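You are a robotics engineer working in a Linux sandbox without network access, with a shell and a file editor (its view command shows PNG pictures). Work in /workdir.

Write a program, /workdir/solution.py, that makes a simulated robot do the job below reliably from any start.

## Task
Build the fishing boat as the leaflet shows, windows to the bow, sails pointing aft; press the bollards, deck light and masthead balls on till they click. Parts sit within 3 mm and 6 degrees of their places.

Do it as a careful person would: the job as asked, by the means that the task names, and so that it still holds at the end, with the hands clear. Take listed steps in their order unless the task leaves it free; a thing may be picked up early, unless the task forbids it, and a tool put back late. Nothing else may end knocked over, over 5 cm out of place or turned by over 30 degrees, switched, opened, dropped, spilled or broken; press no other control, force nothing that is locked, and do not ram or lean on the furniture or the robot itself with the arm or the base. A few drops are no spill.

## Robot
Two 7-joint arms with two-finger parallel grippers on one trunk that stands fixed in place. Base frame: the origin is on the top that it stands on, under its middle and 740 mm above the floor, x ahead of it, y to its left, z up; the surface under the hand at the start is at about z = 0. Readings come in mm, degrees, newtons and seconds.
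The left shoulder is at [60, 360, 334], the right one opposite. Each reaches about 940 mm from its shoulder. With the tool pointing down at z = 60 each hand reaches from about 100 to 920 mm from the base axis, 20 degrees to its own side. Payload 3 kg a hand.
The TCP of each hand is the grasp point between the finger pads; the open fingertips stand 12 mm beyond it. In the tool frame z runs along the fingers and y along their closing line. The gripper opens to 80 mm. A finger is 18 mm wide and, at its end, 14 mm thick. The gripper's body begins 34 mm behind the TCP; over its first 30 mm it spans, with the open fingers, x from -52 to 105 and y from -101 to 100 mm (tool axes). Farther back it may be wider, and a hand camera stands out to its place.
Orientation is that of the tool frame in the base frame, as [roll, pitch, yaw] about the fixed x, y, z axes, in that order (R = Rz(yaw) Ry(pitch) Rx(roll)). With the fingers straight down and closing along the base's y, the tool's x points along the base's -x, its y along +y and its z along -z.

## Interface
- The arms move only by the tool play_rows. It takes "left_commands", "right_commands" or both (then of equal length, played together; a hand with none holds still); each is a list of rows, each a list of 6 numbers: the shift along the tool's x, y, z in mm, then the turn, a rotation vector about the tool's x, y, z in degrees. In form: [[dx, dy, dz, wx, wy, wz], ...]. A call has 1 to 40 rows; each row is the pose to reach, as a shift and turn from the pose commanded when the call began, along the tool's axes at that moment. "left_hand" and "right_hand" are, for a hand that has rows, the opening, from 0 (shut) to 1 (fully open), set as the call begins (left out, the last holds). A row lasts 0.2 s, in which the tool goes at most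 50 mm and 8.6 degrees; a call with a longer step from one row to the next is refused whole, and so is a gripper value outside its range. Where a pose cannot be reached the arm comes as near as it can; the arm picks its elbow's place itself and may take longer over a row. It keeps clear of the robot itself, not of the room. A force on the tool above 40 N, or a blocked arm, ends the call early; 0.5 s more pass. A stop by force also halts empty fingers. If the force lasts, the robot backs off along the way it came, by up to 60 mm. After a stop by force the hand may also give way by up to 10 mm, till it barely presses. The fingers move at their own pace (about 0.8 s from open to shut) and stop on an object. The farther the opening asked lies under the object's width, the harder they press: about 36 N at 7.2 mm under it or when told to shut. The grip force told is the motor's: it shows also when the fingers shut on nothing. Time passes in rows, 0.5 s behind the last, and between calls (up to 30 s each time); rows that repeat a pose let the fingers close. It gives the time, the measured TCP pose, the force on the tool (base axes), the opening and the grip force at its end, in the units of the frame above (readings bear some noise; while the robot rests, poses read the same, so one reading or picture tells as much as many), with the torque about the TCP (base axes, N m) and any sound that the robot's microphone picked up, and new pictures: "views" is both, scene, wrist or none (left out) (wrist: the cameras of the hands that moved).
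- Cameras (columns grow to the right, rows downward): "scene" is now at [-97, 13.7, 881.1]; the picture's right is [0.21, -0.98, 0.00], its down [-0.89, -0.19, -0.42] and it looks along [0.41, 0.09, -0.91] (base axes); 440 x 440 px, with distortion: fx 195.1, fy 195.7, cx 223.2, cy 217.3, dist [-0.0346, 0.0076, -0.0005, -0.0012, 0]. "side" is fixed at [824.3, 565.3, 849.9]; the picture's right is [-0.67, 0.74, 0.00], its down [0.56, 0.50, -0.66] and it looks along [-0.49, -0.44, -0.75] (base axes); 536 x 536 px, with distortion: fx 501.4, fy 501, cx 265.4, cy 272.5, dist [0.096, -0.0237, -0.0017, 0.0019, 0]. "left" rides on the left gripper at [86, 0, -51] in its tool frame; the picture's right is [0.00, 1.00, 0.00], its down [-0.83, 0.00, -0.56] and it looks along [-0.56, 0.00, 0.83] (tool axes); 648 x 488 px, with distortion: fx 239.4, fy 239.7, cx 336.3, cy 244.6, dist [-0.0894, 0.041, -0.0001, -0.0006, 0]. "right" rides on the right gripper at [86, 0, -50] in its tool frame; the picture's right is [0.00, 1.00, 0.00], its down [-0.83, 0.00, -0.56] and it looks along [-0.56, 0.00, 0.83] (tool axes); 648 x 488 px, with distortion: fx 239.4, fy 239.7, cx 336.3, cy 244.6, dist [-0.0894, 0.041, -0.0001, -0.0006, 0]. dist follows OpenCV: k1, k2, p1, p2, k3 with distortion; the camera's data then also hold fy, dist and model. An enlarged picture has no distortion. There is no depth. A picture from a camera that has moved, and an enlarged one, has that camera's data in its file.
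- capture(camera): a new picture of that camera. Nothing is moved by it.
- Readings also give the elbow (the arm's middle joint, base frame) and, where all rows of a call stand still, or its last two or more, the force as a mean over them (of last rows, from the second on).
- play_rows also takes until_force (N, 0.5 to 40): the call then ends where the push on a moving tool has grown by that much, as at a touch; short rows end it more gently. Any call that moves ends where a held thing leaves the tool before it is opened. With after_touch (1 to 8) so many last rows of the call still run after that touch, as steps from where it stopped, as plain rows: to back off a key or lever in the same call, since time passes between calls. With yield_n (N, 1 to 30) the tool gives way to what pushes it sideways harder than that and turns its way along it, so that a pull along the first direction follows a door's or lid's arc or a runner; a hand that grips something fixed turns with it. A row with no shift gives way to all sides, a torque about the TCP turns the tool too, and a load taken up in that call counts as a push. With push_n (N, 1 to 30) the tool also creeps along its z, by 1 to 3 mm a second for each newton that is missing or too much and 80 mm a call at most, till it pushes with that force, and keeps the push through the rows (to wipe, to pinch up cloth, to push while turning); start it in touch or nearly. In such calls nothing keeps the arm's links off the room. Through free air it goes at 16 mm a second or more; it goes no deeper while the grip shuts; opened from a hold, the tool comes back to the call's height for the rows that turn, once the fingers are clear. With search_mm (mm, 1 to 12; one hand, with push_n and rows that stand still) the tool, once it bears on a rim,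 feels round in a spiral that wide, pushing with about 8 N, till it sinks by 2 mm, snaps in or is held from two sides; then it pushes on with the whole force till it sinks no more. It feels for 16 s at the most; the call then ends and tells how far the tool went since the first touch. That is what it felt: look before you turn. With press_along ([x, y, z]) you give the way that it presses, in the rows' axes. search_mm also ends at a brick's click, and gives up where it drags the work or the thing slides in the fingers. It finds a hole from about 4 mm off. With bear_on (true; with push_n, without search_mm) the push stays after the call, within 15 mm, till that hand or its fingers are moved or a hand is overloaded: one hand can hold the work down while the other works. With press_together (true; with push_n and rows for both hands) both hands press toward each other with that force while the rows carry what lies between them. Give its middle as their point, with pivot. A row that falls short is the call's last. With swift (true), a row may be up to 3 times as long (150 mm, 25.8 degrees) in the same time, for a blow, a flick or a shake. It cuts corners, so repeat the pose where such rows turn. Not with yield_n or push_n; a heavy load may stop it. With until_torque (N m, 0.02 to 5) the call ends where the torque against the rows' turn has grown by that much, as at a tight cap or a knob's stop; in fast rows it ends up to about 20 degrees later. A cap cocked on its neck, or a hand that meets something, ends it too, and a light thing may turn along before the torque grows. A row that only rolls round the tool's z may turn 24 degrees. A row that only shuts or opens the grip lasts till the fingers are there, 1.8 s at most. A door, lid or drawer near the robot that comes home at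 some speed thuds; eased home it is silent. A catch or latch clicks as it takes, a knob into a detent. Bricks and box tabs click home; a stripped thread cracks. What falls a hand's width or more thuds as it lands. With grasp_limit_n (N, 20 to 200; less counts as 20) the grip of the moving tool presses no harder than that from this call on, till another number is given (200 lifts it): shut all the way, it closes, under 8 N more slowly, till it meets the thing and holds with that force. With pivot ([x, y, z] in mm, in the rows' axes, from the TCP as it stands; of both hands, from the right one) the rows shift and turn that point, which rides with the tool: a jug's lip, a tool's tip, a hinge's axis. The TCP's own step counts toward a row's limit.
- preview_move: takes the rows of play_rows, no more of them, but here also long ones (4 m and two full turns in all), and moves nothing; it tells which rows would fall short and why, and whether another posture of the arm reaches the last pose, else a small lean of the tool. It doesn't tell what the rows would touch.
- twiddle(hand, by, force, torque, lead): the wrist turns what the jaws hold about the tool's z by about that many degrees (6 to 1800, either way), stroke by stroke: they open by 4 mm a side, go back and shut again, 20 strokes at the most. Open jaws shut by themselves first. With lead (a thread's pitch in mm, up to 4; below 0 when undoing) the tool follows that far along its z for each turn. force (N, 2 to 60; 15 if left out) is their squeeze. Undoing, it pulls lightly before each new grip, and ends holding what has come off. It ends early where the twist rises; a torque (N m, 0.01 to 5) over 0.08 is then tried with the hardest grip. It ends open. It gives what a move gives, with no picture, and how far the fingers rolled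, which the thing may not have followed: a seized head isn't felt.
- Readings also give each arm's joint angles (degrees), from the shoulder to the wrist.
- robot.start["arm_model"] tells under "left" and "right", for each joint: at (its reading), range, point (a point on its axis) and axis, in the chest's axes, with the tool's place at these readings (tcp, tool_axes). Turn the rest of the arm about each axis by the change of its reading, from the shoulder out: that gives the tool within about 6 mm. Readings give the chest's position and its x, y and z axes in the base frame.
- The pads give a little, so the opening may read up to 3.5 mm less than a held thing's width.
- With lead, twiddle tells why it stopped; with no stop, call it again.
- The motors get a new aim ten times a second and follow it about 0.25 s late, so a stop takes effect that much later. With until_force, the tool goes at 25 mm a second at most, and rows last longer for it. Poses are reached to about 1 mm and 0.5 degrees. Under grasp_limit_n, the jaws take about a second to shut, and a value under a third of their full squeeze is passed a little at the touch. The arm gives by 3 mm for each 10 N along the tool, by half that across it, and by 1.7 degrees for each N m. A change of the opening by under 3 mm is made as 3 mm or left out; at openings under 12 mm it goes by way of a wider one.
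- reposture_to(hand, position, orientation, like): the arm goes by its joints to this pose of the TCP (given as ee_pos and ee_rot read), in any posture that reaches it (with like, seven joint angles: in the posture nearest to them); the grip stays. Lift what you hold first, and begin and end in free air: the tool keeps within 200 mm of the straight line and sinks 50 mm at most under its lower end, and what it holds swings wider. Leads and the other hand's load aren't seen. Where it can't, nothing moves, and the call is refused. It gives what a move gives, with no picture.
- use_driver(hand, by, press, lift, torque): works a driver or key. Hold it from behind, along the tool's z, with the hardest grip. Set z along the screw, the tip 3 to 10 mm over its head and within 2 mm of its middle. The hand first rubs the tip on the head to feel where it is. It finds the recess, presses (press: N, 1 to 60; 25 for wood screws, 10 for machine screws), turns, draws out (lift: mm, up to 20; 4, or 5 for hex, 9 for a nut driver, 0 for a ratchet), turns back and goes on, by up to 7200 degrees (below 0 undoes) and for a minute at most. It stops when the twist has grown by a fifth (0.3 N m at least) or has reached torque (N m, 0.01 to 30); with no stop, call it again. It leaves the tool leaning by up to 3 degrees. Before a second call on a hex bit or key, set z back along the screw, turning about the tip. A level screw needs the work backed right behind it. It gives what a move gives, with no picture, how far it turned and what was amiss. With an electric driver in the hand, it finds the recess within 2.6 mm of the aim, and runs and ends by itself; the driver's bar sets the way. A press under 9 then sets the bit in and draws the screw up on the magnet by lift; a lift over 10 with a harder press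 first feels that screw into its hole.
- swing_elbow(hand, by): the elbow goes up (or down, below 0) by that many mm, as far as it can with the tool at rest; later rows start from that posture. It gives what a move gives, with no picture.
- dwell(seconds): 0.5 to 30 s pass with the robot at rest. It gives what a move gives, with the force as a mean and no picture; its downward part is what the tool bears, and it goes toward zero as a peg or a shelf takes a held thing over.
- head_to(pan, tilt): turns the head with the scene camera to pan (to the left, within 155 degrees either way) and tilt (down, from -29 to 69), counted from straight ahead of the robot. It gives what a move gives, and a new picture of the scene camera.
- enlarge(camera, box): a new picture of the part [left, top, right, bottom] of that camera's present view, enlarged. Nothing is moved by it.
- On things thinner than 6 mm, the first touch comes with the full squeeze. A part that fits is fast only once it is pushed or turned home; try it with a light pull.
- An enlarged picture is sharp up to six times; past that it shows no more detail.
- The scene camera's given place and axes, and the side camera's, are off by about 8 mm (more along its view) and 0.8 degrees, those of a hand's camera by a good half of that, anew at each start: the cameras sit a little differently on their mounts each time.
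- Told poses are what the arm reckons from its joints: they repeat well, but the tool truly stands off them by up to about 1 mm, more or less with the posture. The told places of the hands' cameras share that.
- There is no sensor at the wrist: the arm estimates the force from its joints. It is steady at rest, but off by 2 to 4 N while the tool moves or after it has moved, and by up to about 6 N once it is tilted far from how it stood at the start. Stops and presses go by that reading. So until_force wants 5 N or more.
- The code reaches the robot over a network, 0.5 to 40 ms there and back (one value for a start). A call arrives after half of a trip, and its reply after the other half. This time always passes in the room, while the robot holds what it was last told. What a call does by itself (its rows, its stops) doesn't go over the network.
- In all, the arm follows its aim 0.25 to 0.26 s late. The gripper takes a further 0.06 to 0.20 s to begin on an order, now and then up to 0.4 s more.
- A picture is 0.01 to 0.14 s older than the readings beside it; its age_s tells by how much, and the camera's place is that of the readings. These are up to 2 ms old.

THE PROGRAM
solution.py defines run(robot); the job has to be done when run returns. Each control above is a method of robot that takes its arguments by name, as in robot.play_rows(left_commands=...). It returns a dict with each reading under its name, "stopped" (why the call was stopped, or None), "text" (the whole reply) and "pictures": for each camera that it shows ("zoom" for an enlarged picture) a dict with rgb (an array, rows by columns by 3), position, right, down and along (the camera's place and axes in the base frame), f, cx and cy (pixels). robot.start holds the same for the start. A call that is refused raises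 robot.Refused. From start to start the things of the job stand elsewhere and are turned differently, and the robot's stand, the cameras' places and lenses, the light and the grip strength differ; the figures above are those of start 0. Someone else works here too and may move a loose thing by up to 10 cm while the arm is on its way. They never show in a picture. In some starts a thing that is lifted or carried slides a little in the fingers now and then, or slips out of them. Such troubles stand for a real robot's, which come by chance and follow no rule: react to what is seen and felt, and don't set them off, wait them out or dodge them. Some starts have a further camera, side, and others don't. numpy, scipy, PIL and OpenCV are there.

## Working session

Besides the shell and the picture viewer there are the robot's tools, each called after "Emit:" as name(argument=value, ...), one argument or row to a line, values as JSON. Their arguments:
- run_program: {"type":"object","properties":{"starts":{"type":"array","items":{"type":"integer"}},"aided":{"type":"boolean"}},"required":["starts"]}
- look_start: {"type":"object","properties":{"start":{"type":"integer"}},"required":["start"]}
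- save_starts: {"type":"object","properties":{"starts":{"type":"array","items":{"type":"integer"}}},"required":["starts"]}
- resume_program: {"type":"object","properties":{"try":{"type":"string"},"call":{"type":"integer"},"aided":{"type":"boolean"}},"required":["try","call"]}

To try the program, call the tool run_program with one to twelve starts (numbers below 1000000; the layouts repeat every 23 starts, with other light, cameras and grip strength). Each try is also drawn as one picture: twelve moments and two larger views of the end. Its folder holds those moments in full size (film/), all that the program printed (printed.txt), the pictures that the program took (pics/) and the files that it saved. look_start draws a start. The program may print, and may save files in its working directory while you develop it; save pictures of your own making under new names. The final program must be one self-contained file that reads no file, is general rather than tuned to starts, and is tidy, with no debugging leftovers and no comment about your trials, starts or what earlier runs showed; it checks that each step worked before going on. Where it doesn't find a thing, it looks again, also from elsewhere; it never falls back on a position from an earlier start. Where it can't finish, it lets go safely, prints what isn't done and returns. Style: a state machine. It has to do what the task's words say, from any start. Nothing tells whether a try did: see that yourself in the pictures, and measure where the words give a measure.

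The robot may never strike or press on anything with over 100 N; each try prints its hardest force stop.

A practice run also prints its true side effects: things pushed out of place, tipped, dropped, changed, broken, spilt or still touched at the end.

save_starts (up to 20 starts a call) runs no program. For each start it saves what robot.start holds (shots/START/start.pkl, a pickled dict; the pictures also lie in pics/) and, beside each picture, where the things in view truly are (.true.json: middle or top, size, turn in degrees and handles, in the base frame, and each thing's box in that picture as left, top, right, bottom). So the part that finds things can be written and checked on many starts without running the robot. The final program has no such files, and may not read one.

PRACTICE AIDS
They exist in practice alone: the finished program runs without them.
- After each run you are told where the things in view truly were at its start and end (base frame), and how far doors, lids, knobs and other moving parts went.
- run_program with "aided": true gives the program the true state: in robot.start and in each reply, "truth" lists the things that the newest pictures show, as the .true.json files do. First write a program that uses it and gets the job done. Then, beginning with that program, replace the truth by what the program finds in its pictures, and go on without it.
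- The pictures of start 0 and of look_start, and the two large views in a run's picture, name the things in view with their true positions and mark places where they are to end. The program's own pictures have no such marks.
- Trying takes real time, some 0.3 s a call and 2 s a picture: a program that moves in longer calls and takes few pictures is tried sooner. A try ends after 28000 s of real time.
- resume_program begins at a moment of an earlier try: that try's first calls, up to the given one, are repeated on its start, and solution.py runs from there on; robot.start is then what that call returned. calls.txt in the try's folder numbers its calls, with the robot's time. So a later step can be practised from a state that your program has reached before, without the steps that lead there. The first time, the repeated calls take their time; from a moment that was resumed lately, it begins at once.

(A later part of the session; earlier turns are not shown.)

```bash
cd /workdir && bash dev/seg.sh 47_1012 600 700 | cut -c1-170 | tail -32; python3 dev/tt.py 46_1012 0 1000 smokestack; python3 dev/tt.py 46_1012 0 1000 "deck light"; python3 dev/tt.py 47_1012 0 1000 "deck light" smokestack
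```

```text
[628] find_again: (372.14 527.79 0.00 | yaw 0 lean 0)
[628] == take green side lamp t=846 m167
[629] l rows4 [ 1.5 1. 39.5 0.1 -0.1 -0.1] uf=10 -> [371.9, 527.5, 49.8] F [-0.5, 0.1, 1.2] w 25.1 0
[630] triangulate: 2 (372.13 527.72 -0.13 | yaw 135.0 lean 0) [-0.19, 0.3, 49.49]
[631] l rows7 [-0.2 0.3 35. 0.1 -0.1 0 ] uf=10 -> [372.3, 527.6, 15.1] F [0.7, -0.1, 1.2] w 25.1 0.1
[632] triangulate: 3 (372.09 527.64 -0.33 | yaw 135.0 lean 0) [0.11, -0.1, 14.9]
[633] l rows1 [0. 0 0. 0 0. 0.] left_hand=0 -> [372.3, 527.6, 15.2] F [0.7, -0.1, 1.5] w 12.2 24.9
[634] l rows7 [ -0.4 -0.3 -73.7 0 0. 0 ] -> [372.2, 527.4, 89.1] F [-0.7, -0.9, -0.9] w 12.2 24.7
[634] == carry green side lamp t=854 m176
[638] measure_grip: [0, 0, 0, 0, 0, 0] share 0.77 0.77 part (264.92 82.19 176.76 | yaw -14.6 lean 0.5)
[638] == sight green side lamp t=859 m192
[640] measure_seat: (265.59 82.95 127.64 | yaw -89.9 lean 0.1) hull (285.71 40.04 -0.43 | yaw -89.7 lean 0.1)
[640] == aim green side lamp t=859 m202
[641] l rows5 [ 0.1 -0.6 39.3 0 -0.5 0 ] uf=14 -> [265.1, 83.7, 153.5] F [0.8, -1.1, 1.7] w 12.2 24.8
[642] measure_grip: [0, 0, 0, 0, 0, 0] share 0.69 0.69 part (265.14 83.42 137.91 | yaw -14.5 lean 0.2)
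[643] l rows1 [ 0.6 0.4 0.3 0.2 -0.1 0 ] uf=14 -> [265.3, 82.9, 152.8] F [0.4, -0.2, 1.8] w 12.2 25.0
[644] measure_grip: [0, 0, 0, 0, 0, 0] share 0.69 0.69 part (265.57 82.65 137.59 | yaw -14.6 lean 0.3)
[644] == set_on green side lamp t=863 m202
[645] l rows5 [0.1 0 7.4 0 0. 0 ] uf=7 -> [265.2, 82.8, 148.6] F [0.7, -0.9, 1.5] w 12.2 24.7 stopped in row 5 (left hand): the force on the tool changed by as much as wa
[646] l rows1 [0.1 0.1 1.4 0 0. 0 ] -> [265.0, 82.8, 147.3] F [1.0, -1.1, 1.9] w 12.2 24.7
[647] l rows1 [0.1 0.1 1.4 0 0. 0 ] -> [265.1, 82.7, 145.9] F [0.9, -0.7, 1.6] w 12.2 25.0
[648] l rows1 [0.1 0.1 1.4 0 0. 0 ] -> [265.0, 82.7, 144.9] F [0.7, -1.0, 1.5] w 12.2 24.6
[649] l rows1 [0 0 -0.4 0 0. 0 ] -> [265.0, 82.8, 144.9] F [0.7, -1.0, 1.4] w 12.2 25.2
[650] measure_grip: [0, 0, 0, 0, 0, 0] share 0.66 0.66 part (265.31 82.59 129.25 | yaw -14.5 lean 0.4)
[651] l rows1 [0. 0 0.8 0 0. 0 ] uf=7 -> [265.0, 82.6, 143.6] F [0.6, -0.8, 1.5] w 12.2 25.9
[651] == let_go green side lamp t=869 m202
[652] l rows1 [0. 0 0. 0 0. 0.] left_hand=0.25 -> [265.0, 82.6, 143.6] F [0.6, -0.9, 1.5] w 20.1 0
[653] l rows5 [ -0.5 -0.3 -48.2 0 0. 0 ] -> [265.2, 82.6, 192.4] F [1.1, -0.3, -0.9] w 20.1 0
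[653] == check green side lamp t=871 m202
[654] measure_fitted: 1 cover 0.66 share 0.84 off [0.21, 0.54, 0.2] [0, 0, 0]
[654] == plan fore mast t=871 m202
[654] END sim 871 real 43 cpu 8
46_1012 0 smokesta [400, -322, 23] y97 t0 | 283 smokesta [399, -322, 98] y96 t0 | 284 smokesta [382, -263, 13] y108 t90 | 303 smokesta [382, -263, 87] y108 t90 | 304 smokesta [371, -24, 162] y78 t55 | 305 smokesta [284, 130, 347] y61 t1 | 306 smokesta [284, 131, 167] y61 t0 | 310 smokesta [285, 131, 145] y61 t0 | 312 smokesta [285, 131, 137] y61 t0 | 313 smokesta [285, 131, 111] y61 t0
46_1012 518 deck lig [282, 83, 149] y135 t6 | 534 deck lig [285, 86, 150] y135 t3 | 537 deck lig [285, 86, 147] y135 t3 | 541 deck lig [285, 86, 185] y135 t3 | 551 deck lig [285, 81, 184] y135 t3 | 554 deck lig [289, 83, 151] y135 t3 | 556 deck lig [289, 83, 146] y135 t3 | 561 deck lig [289, 83, 183] y135 t3 | 564 deck lig [282, 84, 151] y135 t3 | 568 deck lig [282, 82, 147] y135 t3 | 573 deck lig [282, 83, 182] y135 t0 | 576 deck lig [285, 82, 151] y135 t0 | 580 deck lig [285, 83, 145] y135 t0 | 587 deck lig [285, 83, 142] y135 t2
47_1012 0 smokesta [395, -239, 23] y30 t0 | 0 deck lig [376, -71, 8] y122 t90
```

View /workdir/runs/047_start1012/film.png

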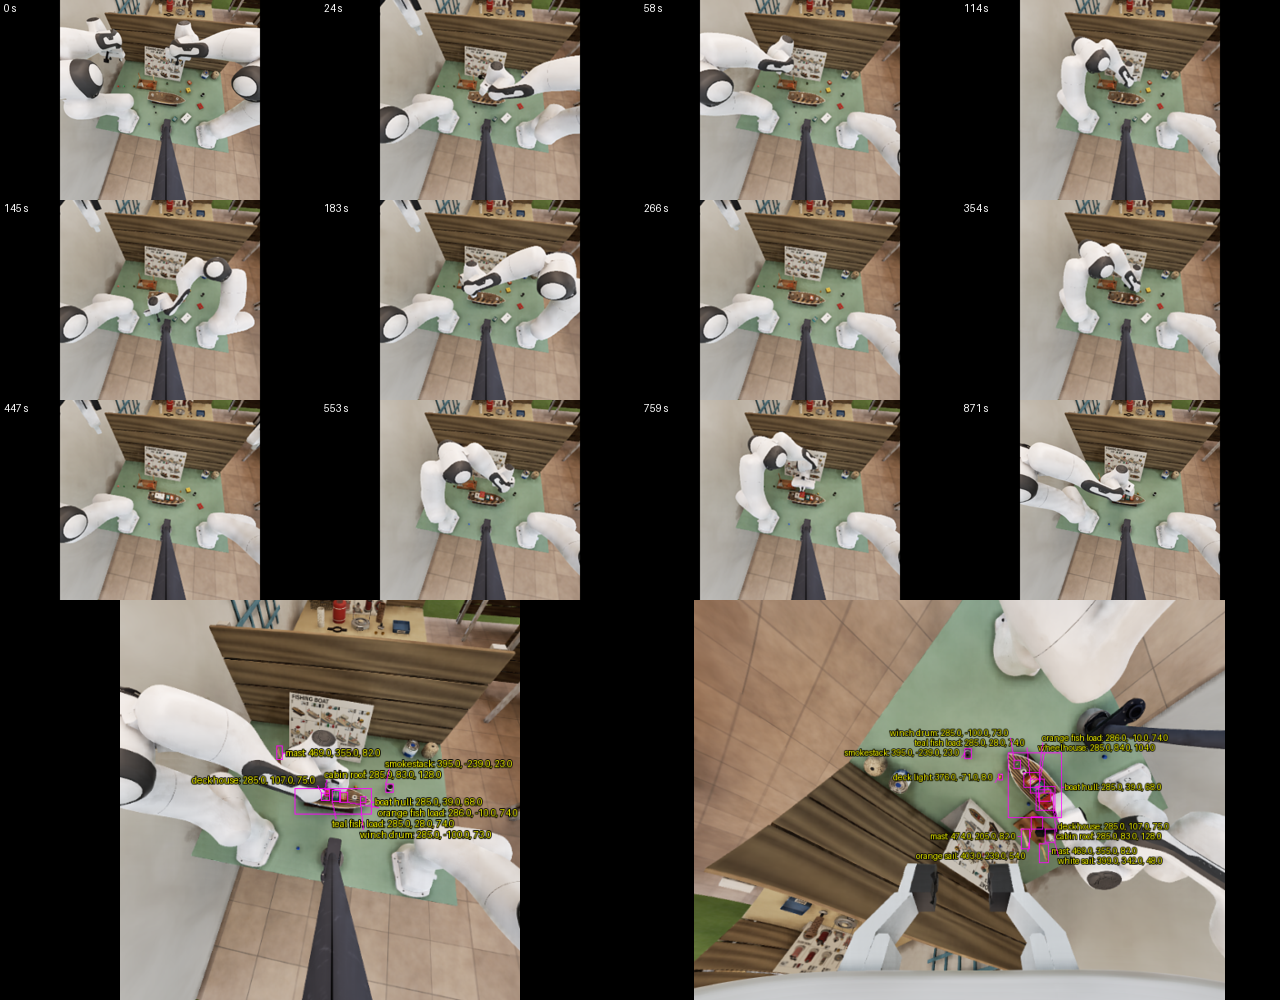

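```bash
cd /workdir && bash dev/seg.sh 46_1012 440 592 'transfer|measure_grip|BLOCK|find_again|triang|hand=0 ' | cut -c1-135 | head -50; python3 - <<'EOF'
import sys; sys.argv=['x']
exec(open('/workdir/dev/ev.py').read())
last=None; out=[]
for c in calls_of('46_1012'):
    if 440<=c[0]<=520 and isinstance(c[3],dict) and c[3].get('truth'):
        for t in c[3]['truth']:
            if t['name']=='deck light':
                s=f"{np.int_(t['centre']).tolist()} t{t.get('tilt')}"
                if s!=last: out.append(f'{c[0]} {s}'); last=s
_print(' | '.join(out))
EOF
```

```text
[446] find_again: (608.23 -353.79 8.89 | yaw 152.1 lean 87.1)
[446] transfer: NONE
[446] transfer: ASIDE deck light right cost 45.0 (pick 30.7 place 14.3) w16/57 grip [7.5 0.4 1.3][2, -13, 3, -13, 0, 11] tilt 138 slant
[446] transfer: right cost 3.5 (pick 0.6 place 2.8) w16/28 grip [ 6.1 0 13. ] tilt 90 slant 0/90 q [ 24. 12. -2. 147. 1. 21. 20.] -> [ 
[456] find_again: (610.92 -354.79 7.90 | yaw 69.4 lean 90)
[456] transfer: NONE
[456] transfer: ASIDE deck light right cost 38.3 (pick 23.0 place 15.2) w20/79 grip [-7.9 5.2 10.1][1, -23, -1, 1, 0, 3] tilt 90 slant 
[456] transfer: left cost 5.0 (pick 1.2 place 2.5) w16/28 grip [-6.1 0 13. ] tilt 90 slant 0/90 q [ 56. 44. -3. 90. 3. 46. -69.] -> [ 2
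[463] find_again: (609.61 -354.27 7.90 | yaw 66.7 lean 90)
[465] triangulate: 2 (609.63 -354.24 8.20 | yaw 64.7 lean 90) [4.42, 13.1, 45.83]
[467] triangulate: 3 (609.58 -354.06 8.07 | yaw 64.2 lean 90) [-1.72, 13.1, 9.48]
[471] measure_grip: [0, 0, -0.5, 0, 0, 0] share 0.47 0.67 part (474.75 -208.23 81.83 | yaw -159.0 lean 90.3)
[475] transfer: left cost 4.9 (pick 1.2 place 2.5) w16/28 grip [-6.1 0 13. ] tilt 90 slant 0/90 q [ 56. 44. -3. 90. 3. 46. -69.] -> [ 2
[483] find_again: (477.30 -209.78 7.90 | yaw 81.6 lean 90)
[485] triangulate: 2 (477.45 -209.58 8.08 | yaw -57.6 lean 90) [-11.97, -0.29, 40.35]
[487] triangulate: 3 (477.46 -209.34 8.33 | yaw -107.6 lean 90) [-12.51, 0.07, 6.05]
[493] measure_grip: [0, 0, 1.0, 0, 0, 0] share 0.29 0.80 part (285.07 83.22 179.44 | yaw -179.9 lean 0.3)
[497] measure_grip: [0, 0, 0.1, 0, 0, 0] share 0.73 0.73 part (285.34 82.88 140.39 | yaw -179.9 lean 0.3)
[503] measure_grip: [0, 0, 0, 0, 0, 0] share 0.80 0.80 part (285.72 83.32 135.98 | yaw -179.9 lean 0.5)
[508] measure_grip: [0, 0, 0.1, 0, 0, 0] share 0.85 0.85 part (286.95 83.25 140.22 | yaw -179.9 lean 0.2)
[514] measure_grip: [0, 0, -0.1, 0, 0, 0] share 0.45 0.40 part (287.02 83.39 135.41 | yaw -179.9 lean 0.2)
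[519] measure_grip: [-1.0, 0, -1.5, 0, 2.5, 0] share 0.34 0.85 part (281.59 82.94 139.53 | yaw -179.9 lean 2.4)
[521] measure_grip: [0, 0, 0, 0, 0, 0] share 0.83 0.83 part (283.88 82.37 140.34 | yaw -179.9 lean 0.5)
[523] measure_grip: [0, 0, 0, 0, 0, 0] share 0.91 0.91 part (282.56 83.09 140.17 | yaw -179.9 lean 0.2)
[528] measure_grip: [0, 0, 0, 0, 0, 0] share 0.83 0.83 part (283.06 83.01 137.21 | yaw -179.9 lean 0.2)
[533] measure_grip: [0, 0, 0, 0, 0, 0] share 0.85 0.85 part (285.23 84.56 140.48 | yaw -179.9 lean 0.2)
[535] measure_grip: [0, 0, 0, 0, 0, 0] share 0.86 0.86 part (284.99 85.45 140.25 | yaw -179.9 lean 0.2)
[540] measure_grip: [0, 0, 0, 0, 0, 0] share 0.84 0.84 part (285.03 85.27 137.05 | yaw -179.9 lean 0.1)
[545] measure_grip: [0, 0, 0, 0, 0, 0] share 0.85 0.85 part (285.12 81.04 140.76 | yaw -180 lean 0.1)
[550] measure_grip: [0, 0, 0, 0, 0, 0] share 0.85 0.85 part (285.11 81.07 136.73 | yaw -180 lean 0.1)
[555] measure_grip: [0, 0, 0.1, 0, 0, 0] share 0.89 0.89 part (288.94 82.54 141.20 | yaw -179.9 lean 0.1)
[560] measure_grip: [0, 0, 0, 0, 0, 0] share 0.85 0.85 part (288.84 82.50 136.99 | yaw -180 lean 0.1)
[565] measure_grip: [0, 0, 0.1, 0, 0, 0] share 0.80 0.80 part (281.72 83.40 141.26 | yaw -180 lean 0.1)
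[567] measure_grip: [0, 0, 0, 0, 0, 0] share 0.85 0.85 part (281.71 82.09 140.42 | yaw -180 lean 0.1)
[572] measure_grip: [0, -0.2, 0, 0, 0, 0] share 0.78 0.79 part (281.54 82.24 136.89 | yaw -180 lean 0.1)
[577] measure_grip: [0, 0, 0, 0, 0, 0] share 0.68 0.68 part (284.97 81.94 141.03 | yaw -180 lean 0.4)
[579] measure_grip: [0, 0, 0, 0, 0, 0] share 0.69 0.69 part (285.47 83.22 140.39 | yaw -180 lean 0.1)
[592] transfer: left cost 8.8 (pick 6.5 place 2.3) w13/25 grip [-1. 0 15.2] tilt 15 slant 15/15 q [ 46. 20. -69. 161. 23. 10. 61.] -> [
440 [615, -345, 8] t90 | 466 [616, -346, 8] t90 | 468 [604, -366, 8] t91 | 469 [585, -356, 82] t91 | 470 [481, -201, 82] t91 | 472 [483, -201, 13] t91 | 473 [482, -201, 8] t91 | 474 [481, -201, 8] t90 | 489 [481, -201, 82] t90 | 490 [372, 2, 156] t50 | 491 [284, 84, 308] t1 | 492 [284, 83, 188] t1 | 493 [284, 84, 188] t1 | 496 [285, 83, 149] t1 | 498 [285, 84, 144] t1 | 504 [285, 83, 188] t1 | 507 [286, 83, 148] t1 | 509 [286, 83, 144] t6 | 513 [286, 83, 143] t6 | 515 [286, 84, 187] t6 | 518 [282, 83, 149] t6 | 520 [284, 83, 150] t4
```

```bash
cd /workdir && bash dev/seg.sh 46_1012 495 514 | cut -c1-150; bash dev/seg.sh 46_1012 579 590 | cut -c1-150; cat > dev/u15.py <<'EOF'
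import re,glob,collections
# presses per clicking part, for the parts that did click
D=collections.defaultdict(collections.Counter); many=[]
for f in sorted(glob.glob('/workdir/runs/0[34]*/log.txt')):
    if int(f.split('/')[-2][:3])<35: continue
    c=collections.Counter(re.findall(r'== (?:press|set_on) (.*?) t=',open(f).read()))
    for k,n in c.items():
        D[k][n]+=1
        if n>3: many.append(f"{f.split('/')[-2][1:].replace('start','')} {k} {n}")
for k,v in D.items(): print(k,sorted(v.items()))
print(many)
EOF
python3 dev/u15.py
```

```text
[495] measure_seat: (285.19 82.90 127.90 | yaw -89.9 lean 0) hull (285.28 39.92 -0.11 | yaw -89.9 lean 0)
[495] == aim deck light t=726 m318
[496] l rows5 [-39. -0.5 -0.1 0 0.2 0.2] uf=14 -> [292.0, 83.2, 151.7] F [0, 0.8, -1.5] w 15.2 24.6
[497] measure_grip: [0, 0, 0.1, 0, 0, 0] share 0.73 0.73 part (285.34 82.88 140.39 | yaw -179.9 lean 0.3)
[497] == press deck light t=728 m318
[498] l rows8 [-10.9 0.1 0 0. 0 0. ] uf=7 -> [292.0, 83.4, 147.7] F [0.3, 0.4, -1.4] w 15.2 25.1 stopped in row 6 (left hand): the force on the tool c
[499] l rows1 [-1.4 -0.1 -0.1 0 0. 0 ] -> [292.0, 83.4, 147.7] F [2.2, 1.4, 2.4] w 15.2 24.5
[500] l rows1 [-1.4 0.1 -0.3 0 0. 0 ] -> [292.0, 83.4, 147.7] F [0.3, 1.4, 6.5] w 15.2 25.5
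[501] l rows1 [-1.4 0.1 -0.1 0 0. 0 ] -> [292.1, 83.4, 147.4] F [0.4, 1.5, 9.4] w 15.2 25.3
[502] l rows1 [ 3.1 0 0 0. 0 0. ] -> [292.0, 83.4, 147.5] F [0, 0.4, -0.9] w 15.2 24.8
[503] measure_grip: [0, 0, 0, 0, 0, 0] share 0.80 0.80 part (285.72 83.32 135.98 | yaw -179.9 lean 0.5)
[503] == lift_off deck light t=733 m318
[504] l rows4 [43.7 -0.3 0.3 0 0. 0 ] -> [291.8, 82.9, 190.9] F [-0.3, -0.6, -3.2] w 15.2 24.9
[504] == sight deck light t=735 m318
[506] measure_seat: (284.86 83.29 127.87 | yaw -89.9 lean 0) hull (284.93 40.33 -0.14 | yaw -89.9 lean 0)
[506] == aim deck light t=735 m318
[507] l rows5 [-38.8 0.8 -1.3 0 -0.3 -0.4] uf=14 -> [293.7, 83.3, 151.4] F [-0.4, -0.1, -0.3] w 15.2 24.8
[508] measure_grip: [0, 0, 0.1, 0, 0, 0] share 0.85 0.85 part (286.95 83.25 140.22 | yaw -179.9 lean 0.2)
[508] == press deck light t=737 m318
[509] l rows8 [-10.7 0 0 0 0. 0 ] uf=7 -> [293.2, 83.3, 147.4] F [0, -0.4, -0.4] w 15.2 24.9 stopped in row 6 (left hand): the force on the tool chang
[510] l rows1 [-1.4 0 -0.1 0 0. 0 ] -> [293.2, 83.3, 147.4] F [0.1, 0, 3.6] w 15.2 24.7
[511] l rows1 [-1.4 0 -0.1 0 0. 0 ] -> [293.3, 83.3, 147.4] F [0.2, 0.4, 7.3] w 15.2 24.7
[512] l rows1 [-1.4 0.1 -0.1 0 0. 0 ] -> [293.4, 83.4, 146.5] F [0.6, -2.1, 11.8] w 15.2 25.0
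[513] l rows1 [2.6 0 0. 0 0. 0 ] -> [293.3, 83.3, 146.5] F [0.1, -0.1, 3.8] w 15.2 24.9
[514] measure_grip: [0, 0, -0.1, 0, 0, 0] share 0.45 0.40 part (287.02 83.39 135.41 | yaw -179.9 lean 0.2)
[514] == lift_off deck light t=742 m318
[579] measure_grip: [0, 0, 0, 0, 0, 0] share 0.69 0.69 part (285.47 83.22 140.39 | yaw -180 lean 0.1)
[579] == press deck light t=789 m318
[580] l rows8 [-10.8 0 0.4 0 0. 0 ] uf=7 -> [292.2, 83.2, 147.7] F [-0.4, -0.8, -1.6] w 15.2 25.0 stopped in row 7 (left hand): the force on the tool 
[581] l rows1 [-1.4 -0.1 0.1 0 0. 0 ] -> [292.3, 83.2, 147.7] F [-2.5, -0.7, 2.8] w 15.2 24.8
[582] l rows1 [-1.4 0 0.5 0 0. 0 ] -> [292.3, 83.2, 147.7] F [-0.4, 0, 6.4] w 15.2 24.6
[583] l rows1 [-1.4 0.1 0.1 0 0. 0 ] -> [292.3, 83.3, 146.5] F [-0.5, 0.7, 11.1] w 15.2 25.0
[584] l rows1 [-1.4 0.2 0.2 0 0. 0 ] -> [292.3, 83.2, 146.1] F [-0.4, 0.8, 12.9] w 15.2 24.8
[585] l rows1 [-1.4 0.2 0.1 0 0. 0 ] -> [292.3, 83.4, 145.6] F [0, -1.9, 14.9] w 15.2 24.7
[586] l rows1 [-1.4 -0.2 0.1 0 0. 0 ] -> [292.6, 83.2, 144.1] F [-0.8, 0.8, 15.8] w 15.2 24.9
[587] l rows1 [-1.4 0.2 0.2 0 0. 0 ] -> [292.4, 83.3, 143.1] F [-0.8, -1.6, 17.2] w 15.2 24.6
[588] l rows1 [-1.4 -0.2 0.2 0 0. 0 ] -> [292.4, 83.2, 142.4] F [0.9, -1.0, 18.0] w 15.2 25.3
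[589] l rows1 [-1.4 -0.1 -0.1 0 0. 0 ] -> [292.4, 83.5, 139.4] F [-1.2, 1.0, 13.6] w 15.2 24.9 heard: snap
[590] l rows1 [ 3.4 0 -0.1 0 0. 0 ] -> [292.4, 83.5, 139.4] F [-1.0, -0.3, 2.6] w 15.2 25.4
[590] == let_go deck light t=798 m318
winch drum [(1, 66), (2, 1)]
port bollard [(1, 66), (2, 1), (4, 1)]
starboard bollard [(1, 67), (2, 1)]
orange fish load [(1, 64)]
teal fish load [(1, 66)]
deckhouse [(1, 66)]
smokestack [(1, 64)]
wheelhouse [(1, 61), (2, 3), (4, 1)]
cabin roof [(1, 60), (2, 1)]
deck light [(1, 39), (2, 3), (3, 1), (4, 3), (5, 1), (6, 1), (7, 1), (8, 12)]
red side lamp [(1, 60), (7, 1)]
green side lamp [(1, 58), (25, 1)]
fore mast [(1, 64), (3, 2)]
aft mast [(1, 62), (2, 1), (3, 3), (62, 1)]
mast collar [(1, 68)]
orange sail [(1, 57), (2, 4)]
white sail [(1, 49), (2, 7), (3, 1), (4, 1)]
fore masthead ball [(1, 52), (2, 1), (7, 1)]
aft masthead ball [(1, 52), (3, 1)]
['35_21 aft mast 62', '35_3 green side lamp 25', '35_96 port bollard 4', '36_117 deck light 4', '36_120 deck light 8', '36_129 deck light 8', '36_133 deck light 8', '36_21 deck light 8', '36_3 deck light 5', '36_96 deck light 7', '37_146 deck light 8', '37_150 deck light 8', '38_162 deck light 8', '38_164 deck light 8', '38_171 deck light 4', '43_187 deck light 8', '43_189 deck light 6', '43_191 deck light 8', '43_195 deck light 4', '43_199 wheelhouse 4', '43_201 deck light 8', '46_1012 deck light 8', '46_208 red side lamp 7', '46_216 fore masthead ball 7', '46_218 white sail 4']
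```

```bash
cd /workdir && cat > dev/u16.py <<'EOF'
import re,glob,collections,sys
# heights over the seat after each press of a clicking part, and the peak force before the snap
name=sys.argv[1]; one=[]
for f in sorted(glob.glob('/workdir/runs/0[345]*/log.txt')):
    if int(f.split('/')[-2][:3])<int(sys.argv[2]): continue
    cur=None; out=[]; seat=None; peak=0
    for l in open(f):
        m=re.search(r'== (\w+) (.*?) t=',l)
        if m:
            cur=m[1] if name in m[2] else None
            if cur=='press': out.append('|'); peak=0
        m=re.search(r'measure_seat: \(\S+ \S+ (\S+)',l)
        if m: seat=float(m[1])
        if cur=='press':
            m=re.search(r'measure_grip.*part \(\S+ \S+ (\S+)',l)
            if m: out.append('%.1f'%(float(m[1])-seat))
            m=re.search(r' F \[\S+ \S+ (\S+)\]',l)
            if m: peak=max(peak,float(m[1]))
            if 'snap' in l: out.append('S%.0f'%peak)
    if out.count('|')>int(sys.argv[3]): print(f.split('/')[-2][1:].replace('start',''),' '.join(out))
    elif out: one.append(' '.join(out))
print(' '.join(one))
EOF
python3 dev/u16.py "deck light" 35 1; python3 dev/u16.py bollard 37 2; python3 dev/u16.py ball 37 2
```

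```text
35_96 | 5.8 | 5.8 | 4.2 S11
36_117 | 5.8 | 6.1 | 5.8 | 5.1 S15
36_120 | 6.8 | 7.0 | 6.9 | 6.2 | 6.8 | 9.7 | 9.7 | S18
36_128 | 6.1 | 5.3 S17
36_129 | 6.7 | 6.6 | 8.7 | 5.7 | 5.6 | 8.6 | 8.9 | S26
36_133 | 6.4 | 5.7 | 8.4 | 6.1 | 8.1 | 8.0 | 8.4 | 2.3 2.0
36_21 | 6.8 | 7.1 | 9.5 | 6.3 | 9.6 | 9.8 | 9.6 | S11
36_3 | 5.7 | 8.2 | 8.4 | 5.8 | 5.3 2.8
36_96 | 7.5 | 7.7 | 6.8 | 8.2 | 7.5 | 8.0 | -0.1 -0.4
37_146 | 5.7 | 6.0 | 9.2 | 9.1 | 5.8 | 9.4 | 9.3 | S12
37_150 | 6.8 | 7.0 | 10.2 | 7.0 | 6.3 | 9.7 | 9.0 | S12
38_162 | 6.3 | 8.5 | 5.9 | 5.7 | 8.3 | 8.1 | 8.2 | S17
38_164 | 6.0 | 5.6 | 9.0 | 6.3 | 9.1 | 9.1 | 8.9 | S19
38_171 | 6.0 | 5.6 | 8.7 | 5.1 S14
38_179 | 6.1 | 4.8 S18
43_187 | 6.2 | 6.1 | 10.0 | 9.7 | 9.5 | 9.6 | 8.5 | S18
43_189 | 7.0 | 7.1 | 11.5 | 8.4 | 8.3 | 4.8 2.5
43_191 | 6.5 | 5.7 | 9.2 | 9.0 | 5.8 | 5.5 | 8.7 | S16
43_195 | 5.6 | 8.1 | 9.7 | 5.0 S26
43_201 | 6.2 | 5.6 | 8.7 | 5.8 | 6.2 | 9.0 | 8.8 | S18
46_1012 | 8.1 | 7.5 | 9.4 | 9.3 | 8.9 | 9.1 | 8.9 | S18
46_1015 | 8.0 | 6.8 5.3
| 4.1 S11 | 5.0 S22 | 3.5 S14 | 5.0 -2.3 | 5.4 S10 | 5.0 S16 | -2.5 -2.5 | 4.5 S9 | 5.3 S15 | 4.7 0.2 | 5.3 S12 | 3.9 S15 | 5.1 S12 | 4.8 2.1 | 5.1 S20 | 5.0 S15 | 4.7 S11 | 4.9 S10 | 5.4 3.3 | 5.4 3.2 | 5.3 S10 | 4.3 S16 | 5.5 S18 | 5.4 S14 | 4.8 S15 | 5.2 S16 | 4.5 1.7 | 4.7 S12 | 5.3 S13 | 4.9 S12 | 4.6 S13 | 5.6 S14 | 3.4 S17 | 5.9 S18 | 5.4 3.7 | 4.5 2.0 | 5.2 S21 | 4.8 S17 | 4.3 S14
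46_222 | 8.1 | 1.7 S12 | 1.7 S17
| 1.3 S20 | 1.6 S23 | 1.4 S16 | 1.7 S20 | 1.4 S16 | 1.5 S11 | 0.3 S13 | 1.4 1.1 | 1.8 S11 | 2.2 S15 | 0.9 0.8 | 2.3 S19 | 1.6 S14 | 1.8 2.2 | 1.9 S15 | 1.9 S16 | S11 | 1.0 S21 | S8 | 1.7 S18 | S6 | 1.6 S16 | S12 | 1.3 S20 | 1.0 S16 | S8 | 0.8 S14 | 1.3 -1.4 | S13 | 1.4 S15 | 1.3 S17 | 0.8 S19 | 1.6 1.3 | 1.1 S22 | S12 | 1.8 S15 | 1.6 1.2 | 0.5 S14 | 5.9 S24 | 1.1 S11 | 1.5 S14 | 1.7 S18 | S8 | 2.1 S12 | S4 | S8 | 2.3 S17 | 1.9 S16 | 1.5 S13 | 1.9 S20 | S9 | 1.1 S12 | 2.3 2.4 | S8 | 1.5 1.5 | 1.8 S14 | S7 | 1.7 S13 | 0.9 1.4 | 1.0 0.7 | 1.1 S13 | 2.1 S14 | 2.0 S18 | 1.7 S22 | S7 | 0.4 S18 | 2.2 S20 | S12 | 0.9 0.7 | S10 | 1.6 S13 | 1.3 S13 | S11 | 1.8 S16 | 2.0 2.1 | 2.0 S17 | 1.4 1.5 | 0.8 0.9 | 2.1 S14 | 0.5 0.1 | 1.5 S15 | 2.0 2.2 | 1.2 1.4 | 1.3 S17 | S8 | 1.6 S16
46_209 | S12 | 10.4 | 10.1 | 3.5 S17
46_216 | 9.7 | 9.5 | 9.6 | 9.4 | 9.5 | -2.1 -2.1 | 1.7 1.6 | 2.5 S22
| 2.5 S14 | 3.2 S13 | 2.7 S17 | 2.1 S11 | 3.4 S12 | 3.3 S10 | 2.5 S19 | S9 | S10 | 3.6 S13 | 2.5 S17 | S8 | S10 | 2.9 S21 | 3.0 S12 | S10 | S10 | 2.7 S19 | 3.2 S14 | 3.3 S17 | 2.4 S19 | S8 | 2.2 S20 | 2.2 S14 | 1.8 S20 | 3.2 S17 | 3.0 S20 | 2.7 S21 | 2.8 S14 | 2.7 S11 | 3.2 S13 | 3.4 2.3 | -0.5 -2.2 | 2.8 S15 | 2.6 S18 | S11 | S10 | S6 | S6 | 3.4 S15 | 3.6 S20 | 2.8 S11 | 3.1 2.7 | 2.4 S14 | 3.1 S18 | 3.0 S19 | 2.7 S14 | 2.2 2.5 | 3.3 S18 | 2.1 S16 | 2.7 S15 | 3.3 S19 | S9 | S14 | S9 | 2.4 S16 | S10 | 2.8 2.8
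```

```bash
cd /workdir && cat > dev/opt.py <<'EOF'
OPT['only']=['deckhouse','smokestack','wheelhouse','cabin roof','deck light','red side lamp','green side lamp']
_lg=Builder.let_go; NUDGED=set()
def _let_go(b):
    if b.step.on is CABIN_ROOF and b.step not in NUDGED:
        NUDGED.add(b.step); say('NUDGE')
        b.hand.glide(shifted(b.hand.pose, 3.0*b.world.hull.pose[:3,0]),1,until_force=6)
    return _lg(b)
Builder.let_go=_let_go
EOF
python3 build.py dev/tail.py dev/opt.py
```

```text
(no output)
```

Emit:
run_program(
  starts=[230,232,235,239],
  aided=true,
)

```text
start 230: the program ran to its end; ended at 893 s after 608 calls; force stops 0; side effects: none; picture: runs/048_start230/film.png
truly, at the start (base frame, mm): boat hull middle [285.0, 40.0, 68.0], turned -90.0 degrees; deckhouse middle [132.0, -169.0, 13.0], turned -37.0 degrees; wheelhouse middle [432.0, -172.0, 16.0], turned -67.0 degrees; cabin roof middle [278.0, -305.0, 8.0], turned -59.0 degrees; red side lamp middle [362.0, 593.0, 9.0], turned -5.0 degrees; green side lamp middle [371.0, 528.0, 9.0], turned -174.0 degrees; smokestack middle [400.0, -322.0, 23.0], turned 97.0 degrees; teal fish load middle [105.0, -67.0, 12.0], turned -122.0 degrees; orange fish load middle [537.0, -183.0, 12.0], turned 130.0 degrees; winch drum middle [486.0, 61.0, 11.0], turned 165.0 degrees; mast middle [474.0, 205.0, 82.0], turned -88.0 degrees; orange sail middle [403.0, 239.0, 54.0], turned -88.0 degrees; mast middle [469.0, 355.0, 82.0], turned -88.0 degrees; white sail middle [399.0, 342.0, 48.0], turned -88.0 degrees; mast collar middle [390.0, 416.0, 8.0], turned -80.0 degrees; deck light middle [410.0, -94.0, 8.0], turned 17.0 degrees
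truly, at the end (base frame, mm): boat hull middle [285.0, 41.0, 68.0], turned -90.0 degrees; deckhouse middle [285.0, 109.0, 75.0], turned -90.0 degrees; wheelhouse middle [285.0, 85.0, 104.0], turned -90.0 degrees; cabin roof middle [285.0, 85.0, 128.0], turned -89.0 degrees; red side lamp middle [306.0, 85.0, 137.0], turned 66.0 degrees; green side lamp middle [265.0, 84.0, 137.0], turned 141.0 degrees; smokestack middle [285.0, 132.0, 111.0], turned 171.0 degrees; teal fish load middle [105.0, -67.0, 12.0], turned -122.0 degrees; orange fish load middle [537.0, -183.0, 12.0], turned 130.0 degrees; winch drum middle [486.0, 61.0, 11.0], turned 165.0 degrees; mast middle [474.0, 205.0, 82.0], turned -88.0 degrees; orange sail middle [403.0, 239.0, 54.0], turned -88.0 degrees; mast middle [469.0, 355.0, 82.0], turned -88.0 degrees; white sail middle [399.0, 342.0, 48.0], turned -88.0 degrees; mast collar middle [390.0, 416.0, 8.0], turned -80.0 degrees; deck light middle [285.0, 85.0, 139.0], turned -105.0 degrees
left 0 real 1069 | 9 [401] take: the fingers didn't get round the part; [410] take: the part is not where it was; [431] take: the part is not where it was; [439] take: the part is not where it was

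start 232: the program ran to its end; ended at 395 s after 313 calls; force stops 0; side effects: none; picture: runs/048_start232/film.png
truly, at the start (base frame, mm): boat hull middle [282.0, 99.0, 68.0], turned -88.0 degrees; deckhouse middle [138.0, -198.0, 13.0], turned 69.0 degrees; wheelhouse middle [260.0, -379.0, 16.0], turned -7.0 degrees; cabin roof middle [148.0, -36.0, 8.0], turned 168.0 degrees; red side lamp middle [265.0, 487.0, 9.0], turned 96.0 degrees; green side lamp middle [289.0, 374.0, 9.0], turned -94.0 degrees; smokestack middle [506.0, -252.0, 23.0], turned 171.0 degrees; teal fish load middle [247.0, -154.0, 12.0], turned -38.0 degrees; orange fish load middle [393.0, -54.0, 12.0], turned -159.0 degrees; winch drum middle [414.0, 94.0, 11.0], turned -105.0 degrees; mast middle [430.0, 359.0, 82.0], turned -92.0 degrees; orange sail middle [361.0, 397.0, 54.0], turned -92.0 degrees; mast middle [435.0, 509.0, 82.0], turned -92.0 degrees; white sail middle [365.0, 501.0, 48.0], turned -92.0 degrees; mast collar middle [215.0, 336.0, 8.0], turned 19.0 degrees; deck light middle [245.0, -223.0, 8.0], turned 83.0 degrees
truly, at the end (base frame, mm): boat hull middle [282.0, 99.0, 68.0], turned -88.0 degrees; deckhouse middle [278.0, 167.0, 75.0], turned -88.0 degrees; wheelhouse middle [280.0, 144.0, 104.0], turned -88.0 degrees; cabin roof middle [280.0, 143.0, 128.0], turned 89.0 degrees; red side lamp middle [300.0, 144.0, 137.0], turned 60.0 degrees; green side lamp middle [259.0, 144.0, 137.0], turned -120.0 degrees; smokestack middle [278.0, 190.0, 111.0], turned -101.0 degrees; teal fish load middle [247.0, -154.0, 12.0], turned -38.0 degrees; orange fish load middle [393.0, -54.0, 12.0], turned -159.0 degrees; winch drum middle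 [414.0, 94.0, 11.0], turned -105.0 degrees; mast middle [430.0, 359.0, 82.0], turned -92.0 degrees; orange sail middle [361.0, 397.0, 54.0], turned -92.0 degrees; mast middle [435.0, 509.0, 82.0], turned -92.0 degrees; white sail middle [365.0, 501.0, 48.0], turned -92.0 degrees; mast collar middle [215.0, 336.0, 8.0], turned 19.0 degrees; deck light middle [280.0, 143.0, 139.0], turned 3.0 degrees
left 0 real 439 | 0

start 235: the program ran to its end; ended at 476 s after 366 calls; force stops 0; side effects: none; picture: runs/048_start235/film.png
truly, at the start (base frame, mm): boat hull middle [304.0, 110.0, 68.0], turned -93.0 degrees; deckhouse middle [130.0, -29.0, 13.0], turned -3.0 degrees; wheelhouse middle [405.0, -197.0, 16.0], turned -21.0 degrees; cabin roof middle [419.0, -394.0, 8.0], turned 33.0 degrees; red side lamp middle [644.0, 330.0, 9.0], turned 0.0 degrees; green side lamp middle [198.0, 187.0, 9.0], turned -30.0 degrees; smokestack middle [506.0, -307.0, 23.0], turned 29.0 degrees; teal fish load middle [420.0, 49.0, 12.0], turned -123.0 degrees; orange fish load middle [131.0, -169.0, 12.0], turned 93.0 degrees; winch drum middle [148.0, 84.0, 11.0], turned 167.0 degrees; mast middle [363.0, 383.0, 82.0], turned -94.0 degrees; orange sail middle [296.0, 424.0, 54.0], turned -94.0 degrees; mast middle [374.0, 533.0, 82.0], turned -94.0 degrees; white sail middle [303.0, 528.0, 48.0], turned -94.0 degrees; mast collar middle [521.0, 353.0, 8.0], turned 143.0 degrees; deck light middle [270.0, -122.0, 8.0], turned 99.0 degrees
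truly, at the end (base frame, mm): boat hull middle [304.0, 110.0, 68.0], turned -93.0 degrees; deckhouse middle [308.0, 178.0, 75.0], turned 87.0 degrees; wheelhouse middle [306.0, 154.0, 104.0], turned -93.0 degrees; cabin roof middle [306.0, 155.0, 128.0], turned 88.0 degrees; red side lamp middle [326.0, 154.0, 137.0], turned -67.0 degrees; green side lamp middle [286.0, 155.0, 137.0], turned -16.0 degrees; smokestack middle [309.0, 201.0, 111.0], turned 102.0 degrees; teal fish load middle [420.0, 49.0, 12.0], turned -123.0 degrees; orange fish load middle [131.0, -169.0, 12.0], turned 93.0 degrees; winch drum middle [148.0, 84.0, 11.0], turned 167.0 degrees; mast middle [363.0, 383.0, 82.0], turned -94.0 degrees; orange sail middle [296.0, 424.0, 54.0], turned -94.0 degrees; mast middle [374.0, 533.0, 82.0], turned -94.0 degrees; white sail middle [303.0, 528.0, 48.0], turned -94.0 degrees; mast collar middle [521.0, 353.0, 8.0], turned 143.0 degrees; deck light middle [306.0, 154.0, 139.0], turned -19.0 degrees
left 0 real 529 | 0

start 239: the program ran to its end; ended at 429 s after 344 calls; force stops 0; side effects: none; picture: runs/048_start239/film.png
truly, at the start (base frame, mm): boat hull middle [272.0, 96.0, 68.0], turned -88.0 degrees; deckhouse middle [323.0, -319.0, 13.0], turned 134.0 degrees; wheelhouse middle [41.0, -188.0, 16.0], turned -138.0 degrees; cabin roof middle [280.0, -149.0, 8.0], turned 18.0 degrees; red side lamp middle [514.0, 158.0, 9.0], turned -64.0 degrees; green side lamp middle [265.0, 398.0, 9.0], turned -100.0 degrees; smokestack middle [375.0, -156.0, 23.0], turned 108.0 degrees; teal fish load middle [465.0, -163.0, 12.0], turned 118.0 degrees; orange fish load middle [563.0, -292.0, 12.0], turned 23.0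 degrees; winch drum middle [144.0, -209.0, 11.0], turned 142.0 degrees; mast middle [415.0, 346.0, 82.0], turned -88.0 degrees; orange sail middle [343.0, 379.0, 54.0], turned -88.0 degrees; mast middle [408.0, 496.0, 82.0], turned -88.0 degrees; white sail middle [339.0, 483.0, 48.0], turned -88.0 degrees; mast collar middle [171.0, 358.0, 8.0], turned -156.0 degrees; deck light middle [465.0, 156.0, 8.0], turned 172.0 degrees
truly, at the end (base frame, mm): boat hull middle [272.0, 96.0, 68.0], turned -88.0 degrees; deckhouse middle [269.0, 164.0, 75.0], turned -88.0 degrees; wheelhouse middle [270.0, 140.0, 104.0], turned -89.0 degrees; cabin roof middle [270.0, 141.0, 128.0], turned 92.0 degrees; red side lamp middle [290.0, 141.0, 137.0], turned -60.0 degrees; green side lamp middle [250.0, 140.0, 137.0], turned -70.0 degrees; smokestack middle [269.0, 187.0, 111.0], turned 155.0 degrees; teal fish load middle [465.0, -163.0, 12.0], turned 118.0 degrees; orange fish load middle [563.0, -292.0, 12.0], turned 23.0 degrees; winch drum middle [144.0, -209.0, 11.0], turned 142.0 degrees; mast middle [415.0, 346.0, 82.0], turned -88.0 degrees; orange sail middle [343.0, 379.0, 54.0], turned -88.0 degrees; mast middle [408.0, 496.0, 82.0], turned -88.0 degrees; white sail middle [339.0, 483.0, 48.0], turned -88.0 degrees; mast collar middle [171.0, 358.0, 8.0], turned -156.0 degrees; deck light middle [270.0, 140.0, 139.0], turned 2.0 degrees
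left 0 real 511 | 0
```

```bash
cd /workdir && for s in 230 232 235 239; do echo "-- $s"; bash dev/seg.sh 48_$s 200 700 'NUDGE|straighten|BLOCK|check .* lamp|plan .* lamp|SLIP' | cut -c1-50 | sed 's/ side lamp//; s/ t=.*//; s/== //' | tr '\n' ' '; echo; done; python3 - <<'EOF'
import sys; sys.argv=['x']
exec(open('/workdir/dev/ev.py').read())
for run in runs('48'):
    last=None; out=[]
    for c in calls_of(run):
        if isinstance(c[3],dict) and c[3].get('truth'):
            T={t['name']:t for t in c[3]['truth']}
            if 'cabin roof' in T and 'boat hull' in T and abs(T['cabin roof']['centre'][2]-128)<3:
                y=round(wrap(T['cabin roof']['yaw']-T['boat hull']['yaw'],180))
                if y!=last: out.append(f'{c[0]}:{y}'); last=y
    _print(run,' '.join(out))
EOF
```

```text
-- 230
[373] BLOCKED the part is not where it was [381] BLOCKED the part is not where it was [389] BLOCKED the part is not where it was [401] BLOCKED the fingers didn't get round the par [410] BLOCKED the part is not where it was [431] BLOCKED the part is not where it was [439] BLOCKED the part is not where it was [516] plan red [539] NUDGE [542] check red [546] plan red [572] straighten red [575] check red [576] plan green [601] straighten green [602] NUDGE [605] check green 
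-- 232
[220] NUDGE [223] check red [227] plan red [250] straighten red [253] check red [254] plan green [277] NUDGE [280] check green [284] plan green [307] straighten green [310] check green 
-- 235
[245] plan red [275] NUDGE [278] check red [282] plan red [303] straighten red [306] check red [307] plan green [333] NUDGE [336] check green [340] plan green [360] straighten green [363] check green 
-- 239
[234] plan red [255] NUDGE [258] check red [262] plan red [283] straighten red [286] check red [287] plan green [309] NUDGE [312] check green [316] plan green [338] straighten green [341] check green 
48_230 262:-1 300:0 540:-6 558:-7 559:-6 568:-5 569:-7 573:1 574:3 602:-3 603:1
48_232 160:0 221:-6 251:1 277:0 278:7 279:6 293:5 304:6 308:-2 309:-3
48_235 186:0 276:-4 302:-5 304:-1 305:0 332:1 334:4 361:1
48_239 171:0 256:-6 284:0 310:6 333:5 335:4 338:3 339:0
```

```bash
cd /workdir && cp -r src bak/src_26; bash dev/seg.sh 48_230 262 516 'transfer|BLOCK|find_again|triang|SLIP|lip|identify.*light' | cut -c1-140 | head -60; python3 dev/tt.py 48_230 0 600 "deck light"
```

```text
[265] transfer: left cost 4.0 (pick 1.1 place 2.9) w16/28 grip [-6.1 0 13. ] tilt 90 slant 0/90 q [ 49. 27. 3. 122. -2. 32. -121.] -> [ 28. 
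[269] find_again: (399.66 -95.16 7.90 | yaw 20 lean 90)
[271] triangulate: 2 (399.49 -95.14 7.44 | yaw -17.9 lean 90) [-13.48, 0.06, 42.05]
[273] triangulate: 3 (399.26 -95.16 7.07 | yaw -50.1 lean 90) [-13.24, -0.15, 7.01]
[349] transfer: right cost 1.6 (pick 1.4 place 0.2) w16/28 grip [ 0 0. 15.] tilt 0 slant 0/0 q [ 59. 1. 4. 136. 0 43. 18.] -> [ 59. 4. 4. 13
[353] find_again: None
[358] transfer: NONE
[358] transfer: ASIDE deck light left cost 22.4 (pick 10 place 11.9) w16/48 grip [-9.9 0 10.7][0, 10, 0, 6, 0, 0] tilt 90 slant 6/0 q [ 48. 
[358] transfer: ASIDE deck light left cost 22.4 (pick 10 place 11.9) w16/48 grip [-9.9 0 10.7][0, 10, 0, 6, 0, 0] tilt 90 slant 6/0 q [ 48. 
[358] transfer: left cost 8.2 (pick 6.1 place 1.6) w13/25 grip [ 0 0 14.5] tilt 0 slant 0/0 q [-37. 4. 0 160. 0 16. 67.] -> [ 46. -17. 2. 16
[358] transfer: left cost 5.1 (pick 2.4 place 2.3) w13/25 grip [ 0 0 14.5] tilt 0 slant 0/0 q [ -27. 1. -1. 164. 0 14. -148.] -> [ 54. -22. 
[358] transfer: NONE
[358] transfer: ASIDE deck light left cost 22.4 (pick 10 place 11.9) w16/48 grip [-9.9 0 10.7][0, 10, 0, 6, 0, 0] tilt 90 slant 6/0 q [ 48. 
[358] transfer: left cost 4.0 (pick 1.1 place 2.4) w16/28 grip [-6.1 0 13. ] tilt 90 slant 0/90 q [ 64. 44. -1. 90. 1. 46. -57.] -> [ 28. 31
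[365] find_again: (279.21 79.24 127.90 | yaw -150.7 lean 90)
[365] transfer: NONE
[365] transfer: ASIDE deck light left cost 21.1 (pick 9.2 place 11.9) w16/46 grip [-9.9 0 11. ][0, 8, 0, 6, 0, 3] tilt 90 slant 6/0 q [ 47. 
[365] transfer: left cost 3.3 (pick 0.9 place 2.4) w16/28 grip [-6.1 0 13. ] tilt 90 slant 0/90 q [ 64. 44. -1. 90. 1. 46. -57.] -> [ 28. 31
[369] find_again: (279.17 79.32 127.90 | yaw 19.7 lean 90)
[371] triangulate: 2 (279.63 79.57 127.75 | yaw 178.8 lean 90) [-10.88, -2.44, 46.32]
[373] triangulate: 3 None
[373] BLOCKED the part is not where it was
[374] transfer: NONE
[374] transfer: ASIDE deck light left cost 21.1 (pick 9.2 place 11.9) w16/45 grip [-10.5 0 11.1][0, 8, 0, 8, 0, 3] tilt 90 slant 8/0 q [ 49.
[374] transfer: left cost 3.3 (pick 0.9 place 2.4) w16/28 grip [-6.1 0 13. ] tilt 90 slant 0/90 q [ 64. 44. -1. 90. 1. 46. -57.] -> [ 28. 31
[377] find_again: (279.53 79.81 127.90 | yaw -147.4 lean 90)
[379] triangulate: 2 (279.56 79.79 127.94 | yaw -159.6 lean 90) [-11.39, -1.63, 46.46]
[381] triangulate: 3 None
[381] BLOCKED the part is not where it was
[382] transfer: NONE
[382] transfer: ASIDE deck light left cost 21.1 (pick 9.2 place 11.9) w16/45 grip [-10. 0 11.][0, 8, 0, 7, 0, 3] tilt 90 slant 7/0 q [ 49. -
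[382] transfer: left cost 3.3 (pick 0.9 place 2.4) w16/28 grip [-6.1 0 13. ] tilt 90 slant 0/90 q [ 64. 44. -1. 90. 1. 46. -57.] -> [ 28. 31
[385] find_again: (279.33 80.11 127.90 | yaw -7.5 lean 90)
[387] triangulate: 2 (279.36 80.08 127.95 | yaw -148.2 lean 90) [-10.65, -2.46, 45.48]
[389] triangulate: 3 None
[389] BLOCKED the part is not where it was
[390] transfer: NONE
[390] transfer: ASIDE deck light left cost 21.0 (pick 9.1 place 11.9) w16/42 grip [-9.8 0 10.6][0, 7, 0, 7, 0, -1] tilt 90 slant 7/0 q [ 60.
[390] transfer: left cost 3.3 (pick 0.9 place 2.4) w16/28 grip [-6.1 0 13. ] tilt 90 slant 0/90 q [ 64. 44. -1. 90. 1. 46. -57.] -> [ 28. 31
[394] find_again: (286.52 82.24 120.00 | yaw 0 lean 0)
[394] transfer: NONE
[394] transfer: ASIDE deck light left cost 5.5 (pick 4.8 place 0.6) w16/38 grip [ 0.1 0 17.8][0, 5, 0, 7, 0, -1] tilt 0 slant 7/0 q [ 49. -1
[394] transfer: left cost 2.5 (pick 0.7 place 1.8) w16/28 grip [ 0 0. 15.] tilt 0 slant 0/0 q [ 65. 44. -1. 89. 1. 46. -57.] -> [ 51. -19. 0
[398] find_again: (287.81 84.71 120.00 | yaw 0 lean 0)
[400] triangulate: 2 (287.91 84.76 120.00 | yaw 0 lean 0) [0.8, 1.67, 52.5]
[401] BLOCKED the fingers didn't get round the part
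[402] transfer: NONE
[402] transfer: ASIDE deck light left cost 6.2 (pick 5.5 place 0.7) w16/28 grip [0 0 20.9][0, 0, 0, 0, 0, 0] tilt 0 slant 1/0 q [ 48. -23. 2
[402] transfer: left cost 2.6 (pick 0.7 place 1.9) w16/28 grip [ 0 0. 15.] tilt 0 slant 0/0 q [ 65. 44. -1. 89. 1. 46. -177.] -> [ 54. -19. 
[406] find_again: (288.98 87.67 120.00 | yaw 0 lean 0)
[408] triangulate: 2 (288.95 87.72 119.96 | yaw 150 lean 0) [-0.87, -0.21, 56.28]
[410] triangulate: 3 None
[410] BLOCKED the part is not where it was
[411] transfer: NONE
[411] transfer: ASIDE deck light left cost 7.1 (pick 6.5 place 0.6) w16/45 grip [ 0.2 0 17.7][0, -8, 0, -6, 0, 0] tilt 1 slant 6/1 q [ 50. -
[411] transfer: left cost 2.6 (pick 0.8 place 1.9) w16/28 grip [ 0 0. 15.] tilt 0 slant 0/0 q [ 65. 44. -1. 89. 1. 46. -117.] -> [ 54. -19. 
[415] find_again: (281.35 91.95 127.90 | yaw -27.3 lean 90)
[415] transfer: NONE
[415] transfer: ASIDE deck light left cost 22.1 (pick 10.1 place 11.9) w16/44 grip [-9.9 0 11. ][0, -8, 0, -7, 0, 1] tilt 90 slant 7/0 q [ 4
[415] transfer: left cost 4.4 (pick 1.0 place 3.4) w16/28 grip [-6.1 0 13. ] tilt 90 slant 0/90 q [ 65. 45. -1. 89. 1. 47. -177.] -> [ 28. 3
48_230 319 deck lig [294, 85, 140] y43 t54 | 450 deck lig [292, 85, 217] y40 t48 | 451 deck lig [375, -168, 178] y11 t48 | 452 deck lig [372, -275, 97] y-3 t48 | 454 deck lig [372, -274, 29] y-4 t48 | 455 deck lig [373, -274, 21] y-4 t48 | 456 deck lig [376, -282, 8] y41 t90 | 472 deck lig [376, -282, 83] y41 t90 | 473 deck lig [350, -33, 197] y-177 t79 | 474 deck lig [285, 84, 368] y-105 t0 | 475 deck lig [285, 84, 187] y-105 t0 | 479 deck lig [285, 85, 151] y-105 t0 | 481 deck lig [285, 85, 144] y-105 t0 | 514 deck lig [285, 85, 139] y-105 t3
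```

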